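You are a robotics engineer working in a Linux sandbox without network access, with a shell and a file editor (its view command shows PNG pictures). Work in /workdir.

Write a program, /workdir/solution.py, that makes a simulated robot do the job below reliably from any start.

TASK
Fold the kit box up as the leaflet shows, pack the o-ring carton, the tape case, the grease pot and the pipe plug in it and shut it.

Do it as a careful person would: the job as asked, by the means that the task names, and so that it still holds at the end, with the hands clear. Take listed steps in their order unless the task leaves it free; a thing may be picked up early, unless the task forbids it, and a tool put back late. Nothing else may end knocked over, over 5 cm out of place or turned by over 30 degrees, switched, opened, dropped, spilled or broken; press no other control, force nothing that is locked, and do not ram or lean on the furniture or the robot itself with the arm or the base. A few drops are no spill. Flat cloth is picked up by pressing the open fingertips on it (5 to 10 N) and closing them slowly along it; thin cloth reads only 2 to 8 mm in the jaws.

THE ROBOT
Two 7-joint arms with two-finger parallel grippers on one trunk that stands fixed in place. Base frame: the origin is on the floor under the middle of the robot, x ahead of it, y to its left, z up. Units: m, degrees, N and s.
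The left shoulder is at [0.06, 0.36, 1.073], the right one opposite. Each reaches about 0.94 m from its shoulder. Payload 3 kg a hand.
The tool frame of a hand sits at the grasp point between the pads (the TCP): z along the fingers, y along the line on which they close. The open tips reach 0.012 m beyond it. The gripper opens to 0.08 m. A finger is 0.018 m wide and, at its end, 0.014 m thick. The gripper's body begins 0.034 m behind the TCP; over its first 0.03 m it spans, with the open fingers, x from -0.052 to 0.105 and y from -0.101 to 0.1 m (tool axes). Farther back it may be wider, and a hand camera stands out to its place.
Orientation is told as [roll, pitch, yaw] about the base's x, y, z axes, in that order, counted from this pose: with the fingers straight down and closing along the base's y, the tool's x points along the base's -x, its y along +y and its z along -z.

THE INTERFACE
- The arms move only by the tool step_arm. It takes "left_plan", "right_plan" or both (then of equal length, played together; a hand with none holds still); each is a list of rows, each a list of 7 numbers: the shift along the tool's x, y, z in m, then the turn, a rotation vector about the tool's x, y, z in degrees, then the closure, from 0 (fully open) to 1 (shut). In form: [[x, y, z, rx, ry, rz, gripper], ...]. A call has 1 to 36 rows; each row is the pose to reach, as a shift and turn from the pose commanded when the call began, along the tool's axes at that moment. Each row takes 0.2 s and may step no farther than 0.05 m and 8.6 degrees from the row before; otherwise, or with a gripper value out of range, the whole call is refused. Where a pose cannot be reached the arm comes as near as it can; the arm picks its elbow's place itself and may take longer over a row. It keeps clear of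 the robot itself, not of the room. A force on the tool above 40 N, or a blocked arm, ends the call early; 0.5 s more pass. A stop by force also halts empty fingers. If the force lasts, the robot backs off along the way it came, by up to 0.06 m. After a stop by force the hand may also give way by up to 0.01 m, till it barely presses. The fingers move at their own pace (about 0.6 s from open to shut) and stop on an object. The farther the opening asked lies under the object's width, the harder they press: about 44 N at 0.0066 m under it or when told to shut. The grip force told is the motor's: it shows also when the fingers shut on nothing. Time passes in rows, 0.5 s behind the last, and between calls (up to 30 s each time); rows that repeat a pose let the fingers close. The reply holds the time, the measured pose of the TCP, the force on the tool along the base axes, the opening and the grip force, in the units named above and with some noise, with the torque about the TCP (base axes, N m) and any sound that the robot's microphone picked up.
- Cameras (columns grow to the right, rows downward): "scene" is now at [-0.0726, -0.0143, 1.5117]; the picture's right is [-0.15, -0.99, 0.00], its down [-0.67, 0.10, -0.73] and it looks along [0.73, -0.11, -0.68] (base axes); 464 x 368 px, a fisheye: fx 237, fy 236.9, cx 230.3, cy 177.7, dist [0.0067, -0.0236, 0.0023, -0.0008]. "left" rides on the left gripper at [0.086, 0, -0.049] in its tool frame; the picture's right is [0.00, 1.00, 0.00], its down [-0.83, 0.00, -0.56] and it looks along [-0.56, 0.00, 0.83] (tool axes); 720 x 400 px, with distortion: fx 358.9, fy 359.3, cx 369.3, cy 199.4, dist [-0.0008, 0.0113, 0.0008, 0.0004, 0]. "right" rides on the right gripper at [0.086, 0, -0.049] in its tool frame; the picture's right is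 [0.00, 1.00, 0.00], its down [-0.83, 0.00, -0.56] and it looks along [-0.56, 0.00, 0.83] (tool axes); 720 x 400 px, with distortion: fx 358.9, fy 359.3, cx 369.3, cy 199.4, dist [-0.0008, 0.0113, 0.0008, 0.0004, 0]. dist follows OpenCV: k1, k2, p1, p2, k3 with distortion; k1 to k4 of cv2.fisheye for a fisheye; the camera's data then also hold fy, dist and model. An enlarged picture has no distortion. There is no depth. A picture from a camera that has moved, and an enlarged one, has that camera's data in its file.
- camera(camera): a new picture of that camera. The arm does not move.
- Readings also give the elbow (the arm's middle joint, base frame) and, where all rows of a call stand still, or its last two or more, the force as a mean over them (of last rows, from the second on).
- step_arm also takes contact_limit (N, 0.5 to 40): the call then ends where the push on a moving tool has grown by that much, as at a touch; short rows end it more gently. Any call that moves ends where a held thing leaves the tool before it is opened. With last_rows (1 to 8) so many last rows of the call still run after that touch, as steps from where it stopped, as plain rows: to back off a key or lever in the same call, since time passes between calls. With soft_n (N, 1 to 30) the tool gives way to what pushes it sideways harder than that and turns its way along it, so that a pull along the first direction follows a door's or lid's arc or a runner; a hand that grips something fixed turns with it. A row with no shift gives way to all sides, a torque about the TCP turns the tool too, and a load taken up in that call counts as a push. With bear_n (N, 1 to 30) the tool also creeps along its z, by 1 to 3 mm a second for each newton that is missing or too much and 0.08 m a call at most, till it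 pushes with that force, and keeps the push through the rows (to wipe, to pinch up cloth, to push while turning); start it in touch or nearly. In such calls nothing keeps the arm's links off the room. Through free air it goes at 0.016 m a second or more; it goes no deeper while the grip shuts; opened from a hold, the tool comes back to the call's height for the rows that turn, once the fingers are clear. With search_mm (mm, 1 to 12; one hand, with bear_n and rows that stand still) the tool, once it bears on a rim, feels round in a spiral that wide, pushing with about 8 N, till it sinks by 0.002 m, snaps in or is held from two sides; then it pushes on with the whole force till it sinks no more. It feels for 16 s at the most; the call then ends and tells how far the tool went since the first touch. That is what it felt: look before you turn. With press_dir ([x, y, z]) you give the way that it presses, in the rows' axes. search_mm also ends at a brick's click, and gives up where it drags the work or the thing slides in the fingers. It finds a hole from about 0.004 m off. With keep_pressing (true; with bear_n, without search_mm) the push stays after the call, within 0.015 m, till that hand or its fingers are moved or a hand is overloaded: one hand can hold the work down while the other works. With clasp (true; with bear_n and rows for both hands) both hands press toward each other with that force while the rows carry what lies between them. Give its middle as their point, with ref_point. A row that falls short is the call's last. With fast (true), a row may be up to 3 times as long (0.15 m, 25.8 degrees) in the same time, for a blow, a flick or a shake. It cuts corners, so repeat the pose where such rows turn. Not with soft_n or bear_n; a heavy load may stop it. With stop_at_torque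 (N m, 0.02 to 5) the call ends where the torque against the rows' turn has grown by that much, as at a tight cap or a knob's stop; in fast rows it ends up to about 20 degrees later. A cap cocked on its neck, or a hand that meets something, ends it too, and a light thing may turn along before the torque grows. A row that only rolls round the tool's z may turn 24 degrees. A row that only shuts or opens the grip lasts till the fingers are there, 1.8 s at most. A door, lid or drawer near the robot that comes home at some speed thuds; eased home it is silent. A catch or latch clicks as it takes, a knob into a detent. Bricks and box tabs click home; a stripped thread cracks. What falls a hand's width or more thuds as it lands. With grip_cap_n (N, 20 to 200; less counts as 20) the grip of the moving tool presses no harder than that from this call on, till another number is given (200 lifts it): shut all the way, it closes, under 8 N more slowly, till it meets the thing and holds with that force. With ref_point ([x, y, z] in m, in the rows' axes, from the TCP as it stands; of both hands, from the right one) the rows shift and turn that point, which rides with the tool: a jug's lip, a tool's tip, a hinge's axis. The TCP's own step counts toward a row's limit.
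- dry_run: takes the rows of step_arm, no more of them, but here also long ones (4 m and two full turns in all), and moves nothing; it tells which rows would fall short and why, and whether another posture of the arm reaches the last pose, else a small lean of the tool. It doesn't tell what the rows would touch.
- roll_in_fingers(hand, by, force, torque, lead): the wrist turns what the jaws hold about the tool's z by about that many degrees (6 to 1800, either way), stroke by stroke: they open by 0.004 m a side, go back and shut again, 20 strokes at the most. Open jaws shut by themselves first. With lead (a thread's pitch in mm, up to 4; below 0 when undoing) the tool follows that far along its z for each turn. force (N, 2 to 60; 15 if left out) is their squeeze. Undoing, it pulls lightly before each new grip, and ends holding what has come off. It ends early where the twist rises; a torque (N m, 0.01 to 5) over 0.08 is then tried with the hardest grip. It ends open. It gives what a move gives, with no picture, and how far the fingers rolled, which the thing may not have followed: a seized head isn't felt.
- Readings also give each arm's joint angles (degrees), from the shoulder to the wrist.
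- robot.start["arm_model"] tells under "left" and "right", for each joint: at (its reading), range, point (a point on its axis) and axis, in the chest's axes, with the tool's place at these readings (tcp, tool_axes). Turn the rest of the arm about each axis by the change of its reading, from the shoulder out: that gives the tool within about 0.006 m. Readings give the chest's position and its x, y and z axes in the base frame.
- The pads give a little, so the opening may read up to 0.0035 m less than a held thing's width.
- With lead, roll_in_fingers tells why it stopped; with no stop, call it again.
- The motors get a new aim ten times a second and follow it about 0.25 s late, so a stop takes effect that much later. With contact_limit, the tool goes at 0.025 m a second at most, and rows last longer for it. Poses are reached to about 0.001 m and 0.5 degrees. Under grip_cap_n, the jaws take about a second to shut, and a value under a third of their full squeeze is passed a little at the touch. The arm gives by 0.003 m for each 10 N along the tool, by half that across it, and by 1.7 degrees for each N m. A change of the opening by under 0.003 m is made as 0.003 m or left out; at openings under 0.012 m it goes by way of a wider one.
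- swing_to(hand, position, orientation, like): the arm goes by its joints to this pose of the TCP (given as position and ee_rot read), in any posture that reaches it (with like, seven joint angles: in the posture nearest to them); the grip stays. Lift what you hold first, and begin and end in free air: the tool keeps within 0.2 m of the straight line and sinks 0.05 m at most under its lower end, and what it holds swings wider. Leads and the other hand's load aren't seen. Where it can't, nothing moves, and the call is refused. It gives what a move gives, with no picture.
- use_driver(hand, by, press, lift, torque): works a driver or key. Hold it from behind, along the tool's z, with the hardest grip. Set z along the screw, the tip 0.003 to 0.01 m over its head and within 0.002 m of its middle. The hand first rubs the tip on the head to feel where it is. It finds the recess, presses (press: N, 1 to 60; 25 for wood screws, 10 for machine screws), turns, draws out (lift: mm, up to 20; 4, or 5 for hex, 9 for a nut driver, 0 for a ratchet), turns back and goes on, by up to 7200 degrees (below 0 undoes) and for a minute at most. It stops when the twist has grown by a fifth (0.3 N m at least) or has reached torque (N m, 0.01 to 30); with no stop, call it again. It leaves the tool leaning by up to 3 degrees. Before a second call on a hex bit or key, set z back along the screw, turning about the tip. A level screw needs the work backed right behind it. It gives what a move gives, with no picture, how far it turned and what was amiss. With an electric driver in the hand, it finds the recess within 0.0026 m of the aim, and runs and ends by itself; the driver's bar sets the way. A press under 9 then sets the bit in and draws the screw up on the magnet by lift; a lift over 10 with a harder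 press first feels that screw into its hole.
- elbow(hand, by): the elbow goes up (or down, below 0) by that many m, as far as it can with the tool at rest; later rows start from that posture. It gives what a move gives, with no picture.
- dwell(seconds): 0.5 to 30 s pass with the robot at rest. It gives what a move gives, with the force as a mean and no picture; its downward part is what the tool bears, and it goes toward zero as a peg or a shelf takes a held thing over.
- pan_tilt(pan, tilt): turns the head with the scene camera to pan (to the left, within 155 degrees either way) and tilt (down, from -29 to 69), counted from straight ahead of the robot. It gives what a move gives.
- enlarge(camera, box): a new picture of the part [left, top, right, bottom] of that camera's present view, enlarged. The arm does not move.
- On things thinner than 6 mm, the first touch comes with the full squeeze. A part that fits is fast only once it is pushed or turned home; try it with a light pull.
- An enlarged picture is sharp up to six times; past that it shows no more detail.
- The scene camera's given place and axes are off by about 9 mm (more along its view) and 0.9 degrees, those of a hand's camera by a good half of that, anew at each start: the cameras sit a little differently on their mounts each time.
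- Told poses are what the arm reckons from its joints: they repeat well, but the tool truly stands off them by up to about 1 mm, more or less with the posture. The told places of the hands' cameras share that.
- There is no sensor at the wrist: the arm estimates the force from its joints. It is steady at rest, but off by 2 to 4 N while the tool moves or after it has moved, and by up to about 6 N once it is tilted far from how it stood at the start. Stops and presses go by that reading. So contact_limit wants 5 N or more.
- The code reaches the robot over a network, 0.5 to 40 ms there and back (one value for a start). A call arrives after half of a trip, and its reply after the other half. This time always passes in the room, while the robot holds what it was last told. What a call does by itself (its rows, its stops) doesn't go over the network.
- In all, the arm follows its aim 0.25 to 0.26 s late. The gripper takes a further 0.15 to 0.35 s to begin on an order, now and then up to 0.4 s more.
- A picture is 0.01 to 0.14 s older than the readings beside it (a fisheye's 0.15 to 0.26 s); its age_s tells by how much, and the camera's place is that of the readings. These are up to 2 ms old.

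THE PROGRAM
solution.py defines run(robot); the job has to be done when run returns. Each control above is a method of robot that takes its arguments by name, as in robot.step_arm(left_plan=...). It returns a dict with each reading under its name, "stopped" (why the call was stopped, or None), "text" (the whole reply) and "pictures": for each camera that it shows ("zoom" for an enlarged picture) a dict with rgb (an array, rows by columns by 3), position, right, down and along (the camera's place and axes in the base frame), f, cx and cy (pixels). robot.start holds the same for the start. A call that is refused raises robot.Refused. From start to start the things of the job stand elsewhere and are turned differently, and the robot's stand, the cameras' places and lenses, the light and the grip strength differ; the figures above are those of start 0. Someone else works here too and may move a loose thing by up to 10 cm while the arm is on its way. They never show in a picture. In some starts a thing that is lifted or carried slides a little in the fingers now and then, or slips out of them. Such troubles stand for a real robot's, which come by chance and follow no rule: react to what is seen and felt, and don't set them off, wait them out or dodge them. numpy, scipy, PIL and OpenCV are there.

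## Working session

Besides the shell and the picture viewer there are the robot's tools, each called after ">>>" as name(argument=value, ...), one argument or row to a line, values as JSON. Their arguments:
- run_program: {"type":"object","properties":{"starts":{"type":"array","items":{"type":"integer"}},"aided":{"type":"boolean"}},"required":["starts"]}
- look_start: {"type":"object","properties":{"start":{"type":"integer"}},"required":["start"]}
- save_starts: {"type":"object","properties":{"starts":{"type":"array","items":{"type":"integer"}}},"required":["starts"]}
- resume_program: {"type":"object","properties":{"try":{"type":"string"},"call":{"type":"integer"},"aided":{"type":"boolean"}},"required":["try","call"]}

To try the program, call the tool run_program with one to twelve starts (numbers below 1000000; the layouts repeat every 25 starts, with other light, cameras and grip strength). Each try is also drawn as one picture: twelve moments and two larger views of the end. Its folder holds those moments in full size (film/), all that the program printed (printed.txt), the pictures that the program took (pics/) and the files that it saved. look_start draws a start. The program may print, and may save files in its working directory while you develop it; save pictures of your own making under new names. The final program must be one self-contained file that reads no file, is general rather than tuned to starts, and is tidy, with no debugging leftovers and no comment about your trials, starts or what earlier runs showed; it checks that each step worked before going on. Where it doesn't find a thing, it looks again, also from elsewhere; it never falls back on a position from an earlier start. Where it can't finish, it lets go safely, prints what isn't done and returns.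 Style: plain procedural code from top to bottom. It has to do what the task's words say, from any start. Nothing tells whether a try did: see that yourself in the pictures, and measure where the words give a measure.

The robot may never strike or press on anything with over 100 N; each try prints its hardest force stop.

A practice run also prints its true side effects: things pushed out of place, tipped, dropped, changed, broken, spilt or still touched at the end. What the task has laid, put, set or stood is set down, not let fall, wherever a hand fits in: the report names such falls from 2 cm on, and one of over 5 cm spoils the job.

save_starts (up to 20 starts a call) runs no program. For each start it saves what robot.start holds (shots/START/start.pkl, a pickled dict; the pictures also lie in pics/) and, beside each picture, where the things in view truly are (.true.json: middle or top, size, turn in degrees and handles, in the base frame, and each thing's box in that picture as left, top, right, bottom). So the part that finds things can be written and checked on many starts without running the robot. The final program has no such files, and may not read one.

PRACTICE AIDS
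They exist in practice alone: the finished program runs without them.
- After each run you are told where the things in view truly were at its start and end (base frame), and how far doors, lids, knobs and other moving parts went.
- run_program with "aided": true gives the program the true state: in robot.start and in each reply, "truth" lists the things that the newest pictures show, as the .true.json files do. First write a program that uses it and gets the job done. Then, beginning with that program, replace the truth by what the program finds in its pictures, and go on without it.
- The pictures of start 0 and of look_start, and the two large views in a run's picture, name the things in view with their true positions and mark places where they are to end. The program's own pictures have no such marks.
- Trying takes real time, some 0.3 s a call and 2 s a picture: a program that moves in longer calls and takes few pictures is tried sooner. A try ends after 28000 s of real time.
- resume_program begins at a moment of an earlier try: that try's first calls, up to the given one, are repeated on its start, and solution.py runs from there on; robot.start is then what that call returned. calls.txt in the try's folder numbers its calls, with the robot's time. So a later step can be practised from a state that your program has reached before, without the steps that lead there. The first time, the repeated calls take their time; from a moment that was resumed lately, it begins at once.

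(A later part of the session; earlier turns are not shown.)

```bash
cd /workdir && ls && cat core.py
```

```text
__pycache__
core.py
dbg.py
dev.py
e1.py
fake.py
fold.py
geo.py
kin.py
last.sh
lib0.py
maps.py
mk.sh
mk2.sh
pics
runs
shots
solution.py
start0
steps.py
t.py
v
vt.py
import numpy as np
import cv2
from scipy.spatial.transform import Rotation

TABLE = 760.0
HANDS = ("left", "right")
DOWN = np.diag([-1.0, 1.0, -1.0])
S = {"aim": {}, "queue": {"left": [], "right": []}, "frame": np.zeros(3)}


class Trouble(Exception):
    """A step did not work."""


def sin(a):
    return np.sin(np.radians(a))


def cos(a):
    return np.cos(np.radians(a))


def turned(xy, a):
    xy = np.asarray(xy, float)
    return xy @ np.array([[cos(a), sin(a)], [-sin(a), cos(a)]])


def pose(uv, w, yaw, lean=(0, 0), gap=80):
    """Fingertip place, turn about the upright, lean of the hand's body, opening."""
    return np.array([uv[0], uv[1], w, yaw, lean[0], lean[1], gap], float)


def to_base(p):
    x, y, a = S["frame"]
    return pose(turned(p[:2], a) + (x, y), p[2], p[3] + a, turned(p[4:6], a), p[6])


def to_frame(p):
    x, y, a = S["frame"]
    return pose(turned(p[:2] - (x, y), -a), p[2], p[3] - a, turned(p[4:6], -a), p[6])


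def tool(p):
    """TCP (m) and tool axes of a pose in the base frame."""
    lean = Rotation.from_rotvec([-p[5], p[4], 0], degrees=True)
    axes = (lean * Rotation.from_euler("z", p[3], degrees=True)).as_matrix() @ DOWN
    return (p[:3] + (0, 0, TABLE) - 12 * axes[:, 2]) / 1000, axes


def measured(hand, near_yaw):
    reply = S["reply"]
    turn = Rotation.from_euler("xyz", reply[hand + "_ee_rot"], degrees=True)
    up = turn.apply([0, 0, 1])
    lean = up[:2] * np.degrees(np.arccos(min(up[2], 1))) / max(np.hypot(*up[:2]), 1e-9)
    flat = Rotation.from_rotvec([lean[1], -lean[0], 0], degrees=True) * turn
    yaw = near_yaw + (flat.as_euler("zyx", degrees=True)[0] - near_yaw + 180) % 360 - 180
    tip = np.array(reply[hand + "_position"]) * 1000 - 12 * up
    return pose(tip, tip[2] - TABLE, yaw, lean, reply[hand + "_grip_width"] * 1000)


def at(hand):
    """The last pose planned for a hand, in the working frame."""
    return to_frame((S["queue"][hand] or [S["aim"][hand]])[-1])


def to(hand, goal, step=40, turn=8.3):
    """Plan a straight move in rows of at most step mm and turn degrees."""
    start = at(hand)
    d = goal - start
    n = max(np.linalg.norm(d[:3]) / step, np.linalg.norm(d[3:6]) / turn, 1)
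    n = int(np.ceil(n - 1e-6))
    for k in range(1, n + 1):
        row = start + d * k / n
        row[6] = goal[6]
        S["queue"][hand].append(to_base(row))


def shift(hand, uv=(0, 0), w=None, gap=None, step=40):
    p = at(hand)
    p[:2] += uv
    p[2] = p[2] if w is None else w
    p[6] = p[6] if gap is None else gap
    to(hand, p, step)


def stay(hand, rows=1):
    S["queue"][hand] += [to_base(at(hand))] * rows


def sync():
    rows = max(len(q) for q in S["queue"].values())
    for hand in HANDS:
        stay(hand, rows - len(S["queue"][hand]))


def play(**options):
    """Run the planned rows; tells whether they all ran."""
    hands = [h for h in HANDS if S["queue"][h]]
    sync()
    queue, S["queue"] = S["queue"], {h: [] for h in HANDS}
    while queue[HANDS[0]]:
        n = min(36, len(queue[HANDS[0]]))
        for hand in hands:
            while max(abs(p[3] - S["aim"][hand][3]) for p in queue[hand][:n]) > 160:
                n -= 1
        plans = {}
        for hand in hands:
            origin, axes = tool(S["aim"][hand])
            plans[hand + "_plan"] = []
            for p in queue[hand][:n]:
                tcp, goal = tool(p)
                turn = Rotation.from_matrix(axes.T @ goal).as_rotvec(degrees=True)
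                row = [*(axes.T @ (tcp - origin)), *turn, np.clip(1 - p[6] / 80, 0, 1)]
                plans[hand + "_plan"].append([float(x) for x in row])
        reply = call("step_arm", **plans, **options)
        for hand in hands:
            S["aim"][hand] = queue[hand][n - 1]
        if reply["stopped"] or "out of reach" in reply["text"]:
            for hand in HANDS:
                S["aim"][hand] = np.append(measured(hand, S["aim"][hand][3])[:6], S["aim"][hand][6])
            return False
        queue = {h: q[n:] for h, q in queue.items()}
    return True
```

```bash
cd /workdir && cat fold.py && cat dbg.py && cat e1.py && cat mk2.sh && cat last.sh && cat fake.py
```

```text
def over(hand, goal, height=85):
    """Plan up, across and down to a little above the goal."""
    if at(hand)[2] < height - 1:
        shift(hand, w=height, step=35)
    above = goal.copy()
    above[2] = max(height, goal[2])
    to(hand, above, 45)


def press(hand, goal, newton):
    """Plan to come down on flat card and bear on it."""
    touch = 3 + 9 * sin(np.hypot(*goal[4:6]))
    p = goal.copy()
    p[2] = touch + 12
    to(hand, p, 35)
    p[2] = touch + 4
    to(hand, p, 8)
    p[2] = touch - newton / 2.6
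    to(hand, p, 2.6)


def pry_pose(crease, out, yaw, x, w, gap=80):
    """The open hand with the lower corner of its outer pad at x, w from the crease."""
    return pose(np.add(crease, np.multiply(out, x - gap / 2)), w + 1.6, yaw, np.multiply(out, 184 / gap), gap)


def pry(hand, crease, out, length, yaw, top=62):
    """Plan to raise a flat panel's edge off the table with the outer pad, in two strokes."""
    def corner(x, w, step=4, gap=80):
        to(hand, pry_pose(crease, out, yaw, x, w, gap), step)
    corner(length + 6, 10, 35)
    corner(length + 6, -0.7)
    corner(length - 6.5, -0.4)
    stay(hand)
    for a in np.linspace(5, 26, 5):
        corner((length - 6.5) * cos(a), 0.7 + (length - 6.5) * sin(a), 6)
    stay(hand)
    if DEBUG: go('pry1')
    corner(length - 2, 9, 7)
    corner(length + 6, 4, 7)
    corner(length + 6, -0.2, 6)
    corner(length - 5, 0.1)
    stay(hand)
    for a in np.linspace(12, top, 8):
        squeeze = np.interp(a, [25, 55], [5, 1])
        corner(length * cos(a) - squeeze, length * (sin(a) - sin(6)) - np.interp(a, [30, 60], [0, 3]), 8)
    stay(hand, 2)
    if DEBUG: go('pry2')
    corner(length * cos(40), length * sin(40) - 8, 10)
    corner(length + 6, 14, 10)


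def ramp_pose(crease, out, length, yaw, lean, a, back=0):
    """A finger's narrow side behind a panel that stands at the angle a."""
    depth = np.interp(a, [40, 90], [9, 12])
    along = max(a, 90 - lean)
    x = length * cos(a) + 1.5 * sin(a) - depth * cos(along)
    w = 1.5 + length * sin(a) - 1.5 * cos(a) - depth * sin(along)
    if a < 90:
        w = max(w, 1 + 18 * sin(lean))
    return pose(np.add(crease, np.multiply(out, x + 9 * cos(lean) + back)), w - 9 * sin(lean), yaw,
                np.multiply(out, lean), 0)


def fold_over(hand, crease, out, length, yaw, lean, last, seconds):
    def behind(a, back=0):
        return ramp_pose(crease, out, length, yaw, lean, a, back)
    over(hand, behind(22, 10), 60)
    to(hand, behind(22, 10), 30)
    to(hand, behind(22), 7)
    for a in [*np.linspace(31, 130, 12), *np.linspace(136, last, 8)]:
        to(hand, behind(a))
    stay(hand, int(seconds * 5))
    if DEBUG: go('folded')
    for a in np.linspace(last, 95, 5)[1:]:
        to(hand, behind(a))
    shift(hand, np.multiply(out, 22), w=45, step=15)
    shift(hand, w=85)


def fold_panel(holder, hold, hand, crease, out, length, pry_yaw, yaw, lean, last):
    over(holder, hold)
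    over(hand, pry_pose(crease, out, pry_yaw, length + 6, 0))
    go('above')
    locate()
    press(holder, hold, 22)
    stay(holder)
    sync()
    pry(hand, crease, out, length, pry_yaw)
    fold_over(hand, crease, out, length, yaw, lean, last, 3)
    sync()
    shift(holder, w=85)
    go('done')


def side_walls():
    fold_panel("right", pose((26, -42), 0, 90, (0, -10), 60), "left", (-26, 86.5), (0, 1), 47.8, 0, 90, 22, 170)
    need('right side', 65)
    fold_panel("left", pose((-26, 40), 0, -90, (0, 20), 60), "right", (32, -86.5), (0, -1), 47.8, 180, 90, 8, 170)
    need('left side', 65)


def ear_pose(su, sv, a, back=0):
    """The outer finger behind an ear that stands at the angle a."""
    along = np.array([su * cos(a), -sv * sin(a)])
    normal = np.array([su * sin(a), sv * cos(a)])
    reach = 1.5 + 9 * abs(normal[0]) + 7 * abs(normal[1]) + back
    u, v = np.array([73.2 * su, 86.5 * sv]) + np.interp(a, [60, 120], [42, 36]) * along + reach * normal
    return pose((u, v - sv * 25), np.interp(a, [60, 115], [9, 28]), 180, gap=36)


def fold_ear(hand, su, sv):
    over(hand, ear_pose(su, sv, -36, 8), 72)
    to(hand, ear_pose(su, sv, -36, 8), 25)
    for a in np.linspace(-36, 170, 14):
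        to(hand, ear_pose(su, sv, a), 14)
        if DEBUG and 20 < a < 30: stay(hand, 2); go('ear27')
    stay(hand, 6)
    if DEBUG: go('ear')
    for a in (140, 110, 80):
        p = ear_pose(su, sv, a, 4)
        p[2] = 28
        to(hand, p, 30)
    shift(hand, w=72, step=30)
    if DEBUG: go('up')


def ears():
    hold = pose((-235, 0), 0, 0)
    over("left", hold)
    over("right", ear_pose(1, -1, -36, 8), 72)
    go('ears')
    locate()
    press("left", hold, 19)
    sync()
    for su, sv in ((1, -1), (1, 1), (-1, 1), (-1, -1)):
        fold_ear("right", su, sv)
    over("right", pose((20, -90), 0, 180, gap=36), 72)
    shift("right", w=30, step=25)
    shift("right", (0, 22), step=8)
    stay("right", 3)
    if DEBUG: go('tap')
    shift("right", (0, -16), step=8)
    shift("right", w=72, step=30)
    sync()
    shift("left", w=85)
    go('ears done')


def chain_pose(x, w, lean, gap):
    """The hand across the front wall, the outer corner of its inner finger at x, w."""
    half = gap / 2 + 14
    return pose((x + half * cos(lean), -45), w - half * sin(lean), 90, (lean, 0), gap)


def pitched(angle, gap=0):
    arm = turned((41.5, 24), angle)
    return pose((arm[0] - 76.5, 86.5), arm[1], 0, (-10 - angle, 0), gap)


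def front_wall():
    grip = pitched(0, 44)
    grip[1] += 4
    over("left", grip)
    over("right", chain_pose(190, 18, 15, 0))
    go('front')
    locate()
    to("left", grip, 25)
    to("right", chain_pose(190, 18, 15, 0), 25)
    stay("left")
    to("left", pitched(0))
    stay("left", 4)
    if DEBUG: go('pinched')
    to("left", pitched(8), turn=3)
    stay("left")
    go('pitched')
    def chain(a):
        lean = np.interp(a, [60, 90], [15, 0])
        along = max(a, 90 - lean)
        depth = np.interp(a, [20, 50, 90], [16, 14, 11])
        return chain_pose(76.5 + 103 * cos(a) + 1.5 * sin(a) - depth * cos(along),
                          1.5 + 103 * sin(a) - 1.5 * cos(a) - depth * sin(along), lean, 0)
    to("right", chain(21), 6)
    sync()
    to("left", pitched(0), turn=3)
    for a in (23, 25, 28):
        to("right", chain(a))
    if DEBUG: go('level')
    for a in np.linspace(35, 90, 9):
        to("right", chain(a))
    if DEBUG: go('upright')
    def roll(a):
        wall = np.interp(a, [40, 70], [91, 87])
        x, w = np.array([76.5, 1.5]) + turned((48, 0), wall) + turned((1.5, 46), a)
        return chain_pose(x, w, 0, 36)
    to("right", roll(24))
    stay("right", 3)
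    for a in np.linspace(24, 88, 7)[1:]:
        to("right", roll(a))
        if DEBUG and 40 < a < 50: stay("right"); go('roll45')
    stay("right")
    if DEBUG: go('flat'); snap()
    for a in np.linspace(8, 45, 5):
        x, w = np.array([72, 50]) + turned((-25, 1.5), a)
        to("right", chain_pose(x - 14, w, 0, 36))
    if DEBUG: stay("right"); go('45')
    shift("right", w=20, step=5)
    if DEBUG: go('straddle')
    shift("left", gap=44)
    stay("left", 2)
    sync()
    to("right", pose((72.7, -45), 20, 90, gap=0), 5)
    stay("right", 8)
    go('shut')
    shift("left", w=85)
    sync()
    shift("right", (60, 0), step=15)
    stay("right")
    shift("right", gap=40)
    stay("right", 3)
    shift("right", w=85)
    go('front done')
    S["frame"][:2] += turned((60, 0), S["frame"][2])
    need('inner wall', 80)


def seat_tabs():
    over("right", pose((72.7, 0), 60, 180), 75)
    go('tabs')
    locate()
    to("right", pose((72.7, 0), 56, 180), 12)
    for w in (50, 47, 44, 42):
        to("right", pose((72.7, 0), w, 180), 2.5)
        stay("right", 2)
        go(f'w{w}')
    shift("right", w=75, step=15)
    go('seated')


def wings():
    fold_panel("right", pose((-175, -50), 0, 90, (0, -10), 50), "left", (-230, 82), (0, 1), 40, 0, -90, 15, 172)
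    need('right lid wing', 75)
    fold_panel("left", pose((-228, 52), 0, -90, (0, 2), 40), "right", (-183, -82), (0, -1), 40, 180, 90, 8, 172)
    need('left lid wing', 75)
    fold_panel("right", pose((-136, -10), 0, 180, (5, 0), 80), "left", (-267.5, 45), (-1, 0), 40, -90, 0, 3, 175)
    need('lid flap', 75)


def lid_corner(back, lid, radius=143):
    """Where a point of the lid's middle plane is for these two crease angles."""
    return np.array([-76.5 - 48 * cos(back) - radius * cos(back + lid), 1.5 + 48 * sin(back) + radius * sin(back + lid)])


def wall_grip(gap):
    return pose((45, -86.5), 26, 180, (18, 0), gap)


def hold_wall():
    over("right", wall_grip(36))
    to("right", wall_grip(36), 25)
    stay("right")
    to("right", wall_grip(0))
    stay("right", 4)


def back_wall():
    def grip(a, gap=0):
        lean = min(a * 0.6, 36)
        x, w = lid_corner(a - min(a / 5, 6), min(a / 5, 6) * 1.33) + 20 * np.array([sin(lean), cos(lean)])
        return pose((x, 40), w, -90, (lean, 0), gap)
    hold_wall()
    start = grip(0, 44)
    start[0] += 4
    over("left", start)
    to("left", start, 25)
    sync()
    to("left", grip(0))
    stay("left", 4)
    if DEBUG: go('flap held')
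    for a in np.linspace(0, 75, 12)[1:]:
        to("left", grip(a))
        if DEBUG and 30 < a < 37: go('mid')
    stay("left", 8)
    go('upright'); snap(where=(0, 0, 80), half=60)
    for a in np.linspace(75, 40, 6)[1:]:
        to("left", grip(a))
    to("left", grip(40, 44))
    stay("left", 3)
    p = at("left")
    shift("left", (45 * sin(p[4]), 0), p[2] + 45 * cos(p[4]), step=25)
    to("left", pose((-220, 45), 210, -90, gap=0))
    go('back wall done')


def shut():
    def push(total, back=0):
        a = min(total, 90)
        radius = np.interp(total, [50, 90, 120], [126, 122, 112])
        x, w = lid_corner(a, total - a, radius)
        if total < 90:
            x = lid_corner(a, 0)[0]
        return pose((x - 1.5 * abs(sin(total)) - 14 - back, 45), w + 1.5 * max(0, -cos(total)), -90, gap=0)
    over("left", push(30, 10), 210)
    to("left", push(30, 10), 30)
    for total in np.linspace(30, 130, 16):
        to("left", push(total))
        if DEBUG and (50 < total < 57 or 90 < total < 97): go('mid')
    go('lid 130'); snap(where=(0, 0, 80), half=60)
    shift("right", gap=36)
    stay("right", 3)
    shift("right", (20, 0), 85, step=25)
    to("right", pose((125, -70), 85, 90, (0, -10), 0))
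    to("right", pose((110, -60), 25, 90, (0, -10), 0), 25)
    to("right", pose((92, -60), 25, 90, (0, -10), 0), 5)
    go('backstop')
    for total in (140, 150, 160, 165, 170, 175, 180, 182):
        to("left", push(total), 6)
        stay("left")
        go(f'lid {total}')
        if total in (160, 180): snap(where=(0, 0, 50), half=50)
    stay("left", 20)
    go('held')
    shift("left", w=62, step=2)
    go('eased')
    shift("left", w=200, step=15)
    shift("right", (20, 0), 120)
    go('free'); snap(where=(0, 0, 50), half=50)

import json, time
np.set_printoptions(precision=1,suppress=True,linewidth=200)
JOINTS=True
LOG=open('log.txt','w')
def log(*a): print(*a,file=LOG); LOG.flush()
def truth(): return {t['name'].replace('kit box ',''):t for t in S['reply'].get('truth',[])}
def ang(n): return S.setdefault('ang',{}).get(n,0)
def short(n): return ''.join(w[0] for w in n.split()).upper() if ' ' in n else n
def force(h): return np.append(turned(S['reply'][h+'_contact_force'][:2],-S['frame'][2]),S['reply'][h+'_contact_force'][2])
def call(name,**kw):
    r=getattr(S['robot'],name)(**kw); S['n']=S.get('n',0)+1
    if 't' in r: S['reply']=r
    elif 'truth' in r: S['reply']=dict(S['reply'],truth=r['truth'])
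    for n,t in truth().items():
        if 'now' in t: S.setdefault('ang',{})[n]=t['now']
    if name=='step_arm':
        S['last']=[h for h in HANDS if h+'_plan' in kw]
        for l in r['text'].split('\n'):
            if not l.startswith(('t:','left_','right_','chest','head','left joints allow','right joints allow','stop')): log('   !',S['n'],l[:230])
        with open('joints.txt','a') as f: f.write(json.dumps([S['n']]+[r[h+'_joint angles'] for h in HANDS])+'\n')
        if r['stopped']: log('   STOP',S['n'],str(r['stopped'])[:200])
    return r
def keep():
    d={'aim':{h:S['aim'][h].tolist() for h in HANDS},'frame':list(map(float,S['frame'])),'n':S.get('n',0),'ang':S.get('ang',{})}
    with open('states.txt','a') as f: f.write(json.dumps(d)+'\n')
def state(tag=''):
    r=S['reply']; T=truth(); s=f"#{S.get('n',0)} {tag} t={r['t']:.0f}"
    for h in S.get('last',HANDS):
        m=to_frame(measured(h,S['aim'][h][3])); s+=f" {h[0].upper()}{m[:3]} F{force(h).round(0)} g{m[6]:.1f}"+(f" q{np.round(r[h+'_joint angles']).astype(int)[[2,4,5,6]]}" if JOINTS else '')
    s+=' | '+' '.join(f"{short(n)}={t['now']:.0f}" for n,t in sorted(T.items()) if 'now' in t and abs(t['now'])>1.5 and abs(t['now']-S.setdefault('shown',{}).get(n,0))>.7)
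    S.setdefault('shown',{}).update({n:t['now'] for n,t in T.items() if 'now' in t})
    if 'kit box' in T:
        k=T['kit box']; c=np.array(k['centre'])*1000
        s+=f" box{to_frame(pose(c,c[2]-760,0))[:3].round(0)} y{k['yaw']-90-S['frame'][2]:.0f} t{k['tilt']}"
    log(s); keep()
DRY=False
def dry_play(tag):
    sync(); Q=S['queue']; S['queue']={h:[] for h in HANDS}
    S.setdefault('real',dict(S['aim'])); n=len(Q['left'])
    idx=list(range(n-1,-1,-3))[::-1]
    for i in range(0,len(idx),24):
        args={}; part=idx[i:i+24]
        for h in HANDS:
            a=S['real'][h]; g=Q[h][part[0]]; up=a.copy(); up[2]=100; ab=g.copy(); ab[2]=max(100,g[2])
            o,ax=tool(a); args[h+'_plan']=[]
            for p in [up]+[up+(ab-up)*k for k in (.25,.5,.75,1)]+[Q[h][j] for j in part]:
                t,R=tool(p); args[h+'_plan'].append([float(x) for x in [*(ax.T@(t-o)),*Rotation.from_matrix(ax.T@R).as_rotvec(degrees=True),0]])
        S['n']+=1
        try: txt=S['robot'].dry_run(**args)['text']
        except Exception as e: txt='ERR '+str(e)
        if 'every row is in reach' not in txt or 'short' in txt:
            import re
            rows=sorted({int(x) for m in re.findall(r'fall short: row ([0-9, ]+)',txt) for x in m.replace(',',' ').split()})
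            bad=[max(k,6) for k in rows if k>4]
            if bad or 'ERR' in txt:
                log(tag,re.sub(r'; (no clear|another)[^)]*','',txt.replace('\n',' '))[:260])
                if bad: j=part[bad[0]-6]; log('    L',to_frame(Q['left'][j]).round(),'R',to_frame(Q['right'][j]).round())
    for h in HANDS:
        if Q[h]: S['aim'][h]=Q[h][-1]
def go(tag='',**kw):
    if DRY: return dry_play(tag)
    ok=play(**kw); state(tag)
    if not ok: raise Trouble(tag)
def begin(robot):
    S['robot']=robot; S['reply']=robot.start
    for h in HANDS: S['aim'][h]=measured(h,0)
    if RESUME:
        S['n']=RESUME['n']
        if 'aim' in RESUME:
            S['aim']={h:np.array(v) for h,v in RESUME['aim'].items()}; S['frame']=np.array(RESUME['frame']); S['ang']=RESUME['ang']
            assert "fk" in __import__("os").getcwd() or all(np.linalg.norm(measured(h,0)[:3]-S['aim'][h][:3])<25 for h in HANDS),'state mismatch'
        else:
            for h in HANDS:
                p,R=map(np.array,RESUME['cmd'][h]); keepr=S['reply']
                S['reply']={h+'_position':p/1000,h+'_ee_rot':Rotation.from_matrix(R@DOWN).as_euler('xyz',degrees=True),h+'_grip_width':.08*(1-RESUME['grip'][h])}
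                S['aim'][h]=measured(h,{'left':-90,'right':70}[h]); S['reply']=keepr
def locate():
    if DRY: return
    T=truth()
    if 'kit box' not in T: call('camera',camera='scene'); T=truth()
    k=T['kit box']; M=[(0,0)]; P=[k['centre'][:2]]
    ref={'back wall':(-76.5,0),'front wall':(76.5,0),'left side':(0,-86.5),'right side':(0,86.5)}
    if abs(T.get('back wall',{'now':9})['now'])<2: ref['lid']=(-124.5,0)
    if 'lid' in ref and abs(T.get('lid',{'now':9})['now'])<2: ref.update({'lid flap':(-267.4,0),'left lid wing':(-196.1,-82),'right lid wing':(-196.1,82)})
    for n,m in ref.items():
        if n in T: M.append(m); P.append(T[n]['pivot'][:2])
    M=np.array(M)@[1,1j]; P=np.array(P)@[1000,1000j]
    q=np.sum((P-P.mean())*np.conj(M-M.mean())); q/=abs(q); o=P.mean()-q*M.mean()
    S['frame']=np.array([o.real,o.imag,np.degrees(np.angle(q))])
    log('frame',S['frame'],len(M)); keep()
def dproject(c,P):
    P=np.asarray(P,float); d=P-c['position']
    x=d@c['right'];y=d@c['down'];z=d@c['along']; k=c['dist']
    r=np.hypot(x,y); th=np.arctan2(r,z); t2=th*th
    td=th*(1+k[0]*t2+k[1]*t2**2+k[2]*t2**3+k[3]*t2**4)
    return c['f']*td*x/r+c['cx'],c['fy']*td*y/r+c['cy']
SNAPS=[]
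def snap(cam='scene',where=(0,0,20),half=45,tag=''):
    if DRY: return
    if cam=='scene':
        c=S.get('scene') or S['robot'].start.get('pictures',{}).get('scene') or call('camera',camera='scene')['pictures']['scene']
        S['scene']=c
        x,y=dproject(c,(to_base(pose(where,where[2],0))[:3]+(0,0,760))/1000)
        im=call('enlarge',camera='scene',box=[int(x-half),int(y-half*.8),int(x+half),int(y+half*.8)])['pictures']['zoom']['rgb']
    else: im=call('camera',camera=cam)['pictures'][cam]['rgb'][::-1,::-1]
    im=np.ascontiguousarray(im[:,:,::-1]); s=min(500/im.shape[1],380/im.shape[0]); im=cv2.resize(im,None,fx=s,fy=s,interpolation=cv2.INTER_AREA)
    t=np.zeros((380,500,3),np.uint8); t[:im.shape[0],:im.shape[1]]=im
    cv2.putText(t,f"{S['n']} {tag}",(4,18),0,.6,(0,0,255),2); SNAPS.append(t)
    L=SNAPS+[t*0]*(-len(SNAPS)%3)
    cv2.imwrite('snaps.png',np.vstack([np.hstack(L[i:i+3]) for i in range(0,len(L),3)])); keep()
def need(name,lo,hi=200):
    if DRY: return
    if not lo<=ang(name)<=hi: raise Trouble(f'{name} {ang(name)}')
def run(robot):
    begin(robot); t0=time.time()
    try: job()
    except Trouble as e:
        log('TROUBLE',e); S['queue']={h:[] for h in HANDS}; snap()
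    log('real',round(time.time()-t0))


def dry(tag,**goal):
    args={}
    for h,g in goal.items():
        a=at(h); up=a.copy(); up[2]=90; ab=g.copy(); ab[2]=90
        o,ax=tool(S['aim'][h]); args[h+'_plan']=[]
        for p in [up]+[up+(ab-up)*k for k in (.25,.5,.75,1)]+[g]:
            t,R=tool(to_base(p)); args[h+'_plan'].append([float(x) for x in [*(ax.T@(t-o)),*Rotation.from_matrix(ax.T@R).as_rotvec(degrees=True),0]])
    try: r=call('dry_run',**args); log(tag,r['text'][:260].replace('\n',' '))
    except Exception as e: log(tag,'ERR',str(e)[:200])
DEBUG=True
def rep(tag,h='right'):
    ok=play(); r=S['reply']; T=truth(); m=to_frame(measured(h,90))
    A=[T[n]['now'] if n in T else np.nan for n in ('front wall','wall top','inner wall')]; C=np.cumsum(A)
    tip=np.array([76.5,1.5])+sum(L*np.array([cos(c),sin(c)]) for L,c in zip((48,6.5,48.5),C))
    log(f"#{S['n']}",tag,'ok' if ok else 'STOP',m[:3],'gap',round(m[6],1),'ff',r['right_finger_force'],'F',force(h).round(0),A,'tab',tip.round(2).tolist()); keep()
def job():
    shift('right',w=7.5,step=5); stay('right',1); sync()
    shift("left", gap=44); stay("left", 3); shift('left',w=90); to('left',pose((-120,60),120,0)); rep('low')
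    to('right',pose((72.7,-45),7.5,90,gap=0)); stay('right',6); rep('pinch')
    shift('right',w=-3,step=2.5); stay('right',2); rep('bear')
    shift('right',gap=14); stay('right',4); rep('open')
    shift('right',w=-6,step=2.5); stay('right',2); rep('more')
    shift('right',gap=30); stay('right',4); rep('open')
    shift('right',w=75,step=15); rep('up')
    to("right", pose((72.7, 0), 75, 180)); to("right", pose((72.7, 0), 56, 180), 12)
    for w in (50,45,40):
        to("right", pose((72.7, 0), w, 180), 2); stay("right", 2); rep(f'top{w}')
    shift('right',w=90,step=15); rep('up')
#!/bin/bash
# mk2.sh file [run call]
python3 - "$@" <<'PY'
import sys,json,glob
res=None
if len(sys.argv)>2:
    f=glob.glob(f'runs/{sys.argv[2]}*/**/states.txt',recursive=True)[0]; n=int(sys.argv[3])
    res=[d for d in map(json.loads,open(f)) if d['n']<=n][-1]; res['n']=n
open('solution.py','w').write(f'RESUME={res!r}\n'+''.join(open(f).read() for f in ('core.py','dbg.py','fold.py',sys.argv[1])))
PY
python3 -m py_compile solution.py
#!/bin/bash
d=$(ls -d runs/* | sort | tail -1); echo $d; f=$(find $d -name log.txt); cat $f; s=$(find $d -name snaps.png); [ -n "$s" ] && cp $s v/snaps.png; tail -5 $d/printed.txt
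# offline check of row limits and durations
import numpy as np, importlib.util, sys, os
from scipy.spatial.transform import Rotation as Rot
os.makedirs('/tmp/fk',exist_ok=True); src=open('solution.py').read(); os.chdir('/tmp/fk')
G={}; exec(src,G)
class R:
    t=0
    def __init__(s):
        s.start=s.rep()
    def rep(s):
        d={'t':s.t,'stopped':None,'text':'t:'}
        for h in('left','right'): d.update({h+'_position':[.4,0,1],h+'_ee_rot':[0,0,0],h+'_grip_width':.08,h+'_contact_force':[0,0,0],h+'_joint angles':[0]*7})
        return d
    def step_arm(s,**k):
        for h in('left_plan','right_plan'):
            if h in k:
                P=np.array([[0]*7]+k[h]); assert len(P)<=37
                d=np.linalg.norm(np.diff(P[:,:3],axis=0),axis=1).max(); r=Rot.from_rotvec(P[:,3:6],degrees=True); a=np.degrees((r[:-1].inv()*r[1:]).magnitude()).max()
                if d>.0499 or a>8.59: print('BAD ROW',h,d,a,s.t)
                n=len(P)-1
        s.t+=n*.2+.5; return s.rep()
    def dwell(s,seconds): s.t+=seconds; return s.rep()
for n in('locate','snap','need'): G[n]=lambda *a,**k:None
if G['RESUME'] and 'box' in G['RESUME']: G['S']['frame']=np.array([577,-89,-44.])
r=R(); G['run'](r); print('sim time',r.t); print([l for l in open('log.txt') if 'TROUBLE' in l])
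```

View /workdir/v/leaf.png

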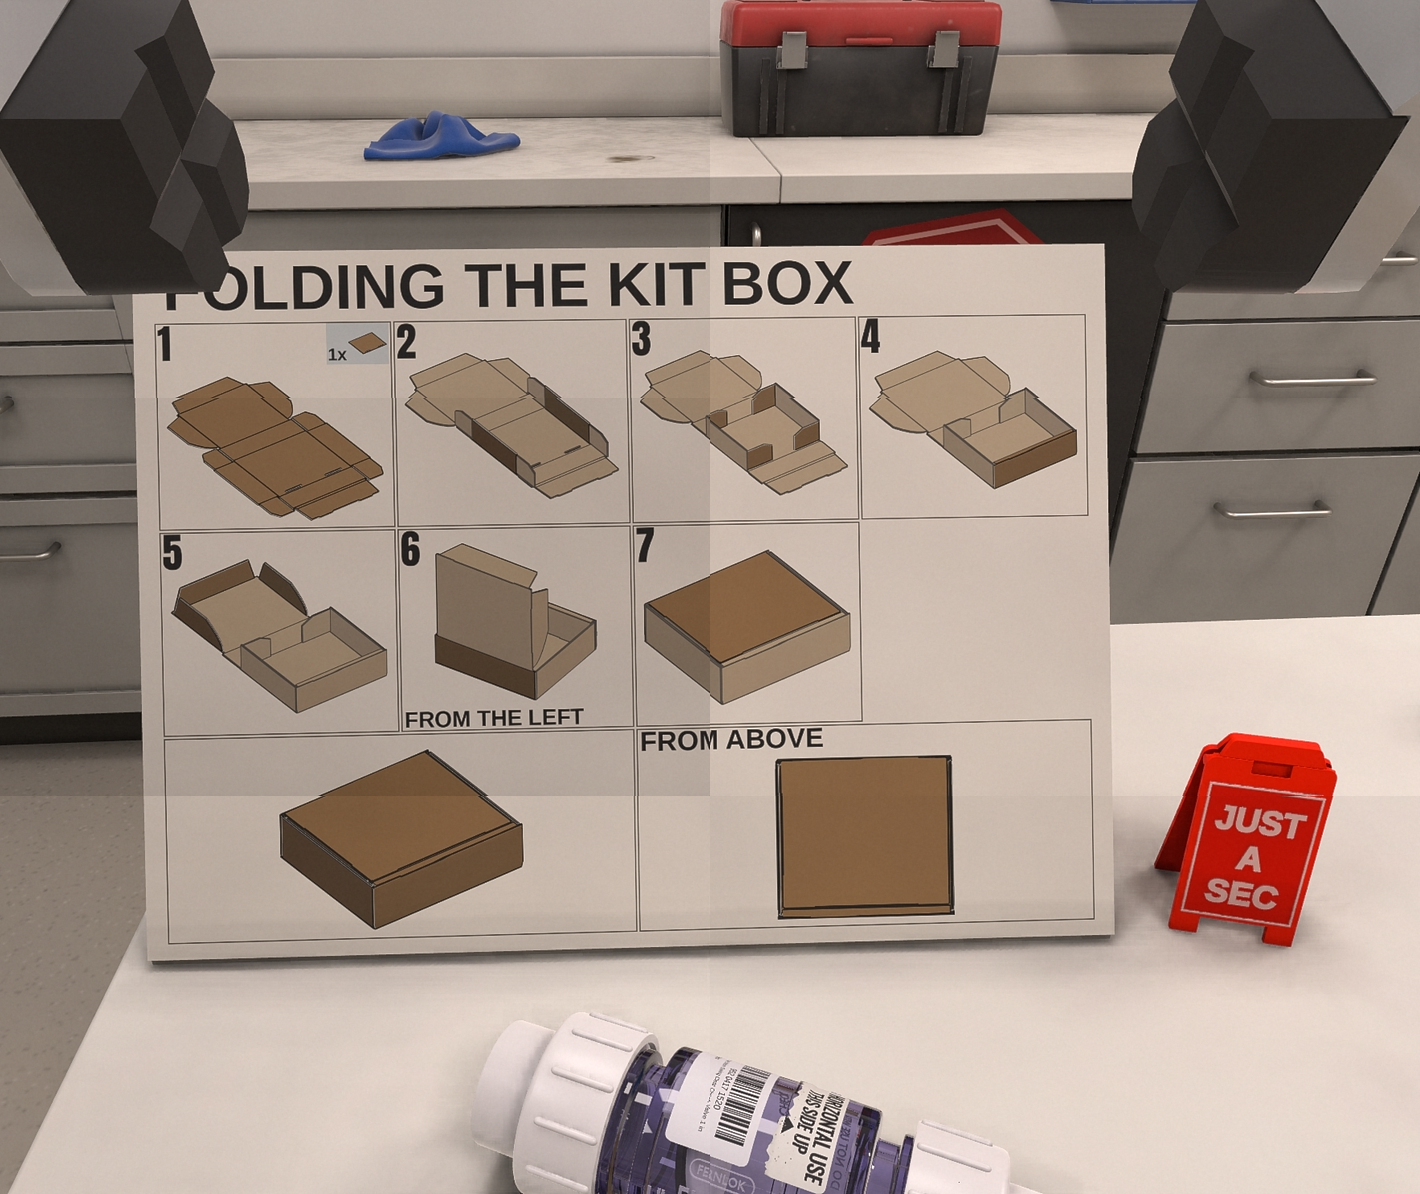

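```bash
cd /workdir && ./last.sh; ls runs | tail -8; d=$(ls -d runs/035*); find $d -type f | head -30; tail -3 $(find $d -name joints.txt); tail -3 $(find $d -name calls.txt); cat kin.py
```

```text
runs/035_start15
#51 low ok [ 71.  -45.2   7.4] gap 36.1 ff 1.9 F [-1. -0. -1.] [88.4, 96.3, 51.1] tab [44.1, 8.84]
#52 pinch ok [ 72.8 -45.1   8. ] gap 9.2 ff 34.8 F [0. 1. 0.] [89.9, 72.8, 107.5] tab [70.55, 2.93]
#53 bear ok [ 73.1 -44.8   7.8] gap 9.2 ff 35.2 F [-4. -7. 26.] [89.8, 74.4, 105.9] tab [70.5, 2.77]
#54 open ok [ 73.2 -45.    7.8] gap 14.3 ff 0.0 F [-1.  0. -2.] [89.6, 76.3, 102.6] tab [69.26, 2.6]
   ! 55 heard: click, click
#55 more ok [ 73.2 -43.8   4.9] gap 14.3 ff 0.1 F [ -3. -10.  25.] [89.6, 90.5, 88.7] tab [69.32, 1.0]
#56 open ok [ 73.1 -43.5   5. ] gap 30.2 ff 0.0 F [-1. -0.  2.] [89.4, 90.5, 88.6] tab [69.23, 1.03]
#57 up ok [ 73.2 -46.   74.2] gap 30.2 ff 0.0 F [-0.  1. -3.] [89.4, 90.5, 88.6] tab [69.23, 1.03]
#58 top50 ok [72.6 -0.  51.4] gap 79.5 ff 0.0 F [-1. -1.  3.] [89.4, 90.5, 88.6] tab [69.23, 1.03]
#59 top45 ok [72.6 -0.  51.3] gap 79.5 ff 0.0 F [-2. -5. 12.] [89.4, 90.5, 88.6] tab [69.23, 1.03]
#60 top40 ok [72.7  0.2 51.2] gap 79.5 ff 0.0 F [-3. -9. 24.] [89.4, 90.5, 88.6] tab [69.23, 1.03]
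#61 up ok [72.7  0.5 90.3] gap 79.8 ff 0.1 F [-1.  2.  0.] [89.4, 90.5, 88.6] tab [69.23, 1.03]
real 36
028_start15
029_start15
030_start15
031_start15
032_start15
033_start15
034_start15
035_start15
runs/035_start15/log.txt
runs/035_start15/film/07_160s.png
runs/035_start15/film/09_160s.png
runs/035_start15/film/11_160s.png
runs/035_start15/film/02_144s.png
runs/035_start15/film/10_160s.png
runs/035_start15/film/01_135s.png
runs/035_start15/film/04_144s.png
runs/035_start15/film/00_135s.png
runs/035_start15/film/03_144s.png
runs/035_start15/film/08_160s.png
runs/035_start15/film/06_152s.png
runs/035_start15/film/05_152s.png
runs/035_start15/calls.txt
runs/035_start15/solution.py
runs/035_start15/states.txt
runs/035_start15/joints.txt
runs/035_start15/printed.txt
runs/035_start15/film.png
[59, [7.3, 20.8, 27.5, 122.3, -14.8, 40.0, 1.6], [-32.1, 54.0, 58.4, 109.1, -58.9, 53.6, -80.6]]
[60, [7.3, 20.8, 27.5, 122.3, -14.8, 40.0, 1.6], [-32.0, 54.0, 58.2, 109.1, -59.0, 53.6, -80.6]]
[61, [7.3, 20.8, 27.5, 122.3, -14.8, 40.1, 1.6], [-34.7, 51.1, 62.6, 109.7, -55.7, 56.8, -82.1]]
59 157.4 s step_arm
60 159.0 s step_arm
61 160.3 s step_arm
import numpy as np, pickle
from scipy.spatial.transform import Rotation as Rot
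AM=pickle.load(open('/workdir/shots/15/start.pkl','rb'))['arm_model']
CH=np.array([0,0,1.073])
def fk(h,q):
    m=AM[h]; R=np.eye(3); t=np.zeros(3); P=[];A=[]
    for i in range(7):
        a=R@np.array(m['axis'][i]); a/=np.linalg.norm(a); p=R@np.array(m['point'][i])+t
        P.append(p+CH);A.append(a)
        Q=Rot.from_rotvec(a*np.radians(q[i]-m['at'][i])).as_matrix()
        R=Q@R; t=Q@(t-p)+p
    return R@np.array(m['tcp'])+t+CH, R@np.array(m['tool_axes']).T, np.array(P), np.array(A)
def ik(h,q,p,Rg,it=12,pull=0.0,q0=None):
    q=np.array(q,float); rng=np.array(AM[h]['range'])
    for _ in range(it):
        x,R,P,A=fk(h,q)
        e=np.r_[p-x,Rot.from_matrix(Rg@R.T).as_rotvec()*.3]
        J=np.r_[np.cross(A,x-P).T,A.T*.3]
        Ji=J.T@np.linalg.inv(J@J.T+1e-5*np.eye(6))
        dq=Ji@e
        if pull: dq+=(np.eye(7)-Ji@J)@np.radians(q0-q)*pull
        q=np.clip(q+np.degrees(dq)*min(1,.3/max(np.abs(dq).max(),1e-9)),rng[:,0],rng[:,1])
        if np.linalg.norm(e)<1e-4 and not pull: break
    x,R,P,A=fk(h,q)
    return q,np.linalg.norm(p-x)*1000,np.degrees(Rot.from_matrix(Rg@R.T).magnitude())
def segs(h,q):
    x,R,P,A=fk(h,q); return [P[1],P[3],P[5],P[6],x-R[:,2]*.1]
def gap(ql,qr):
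    def pts(s): return np.concatenate([np.linspace(s[i],s[i+1],12) for i in range(1,4)])
    a,b=pts(segs('left',ql)),pts(segs('right',qr))
    return np.linalg.norm(a[:,None]-b[None],axis=2).min()*1000
```

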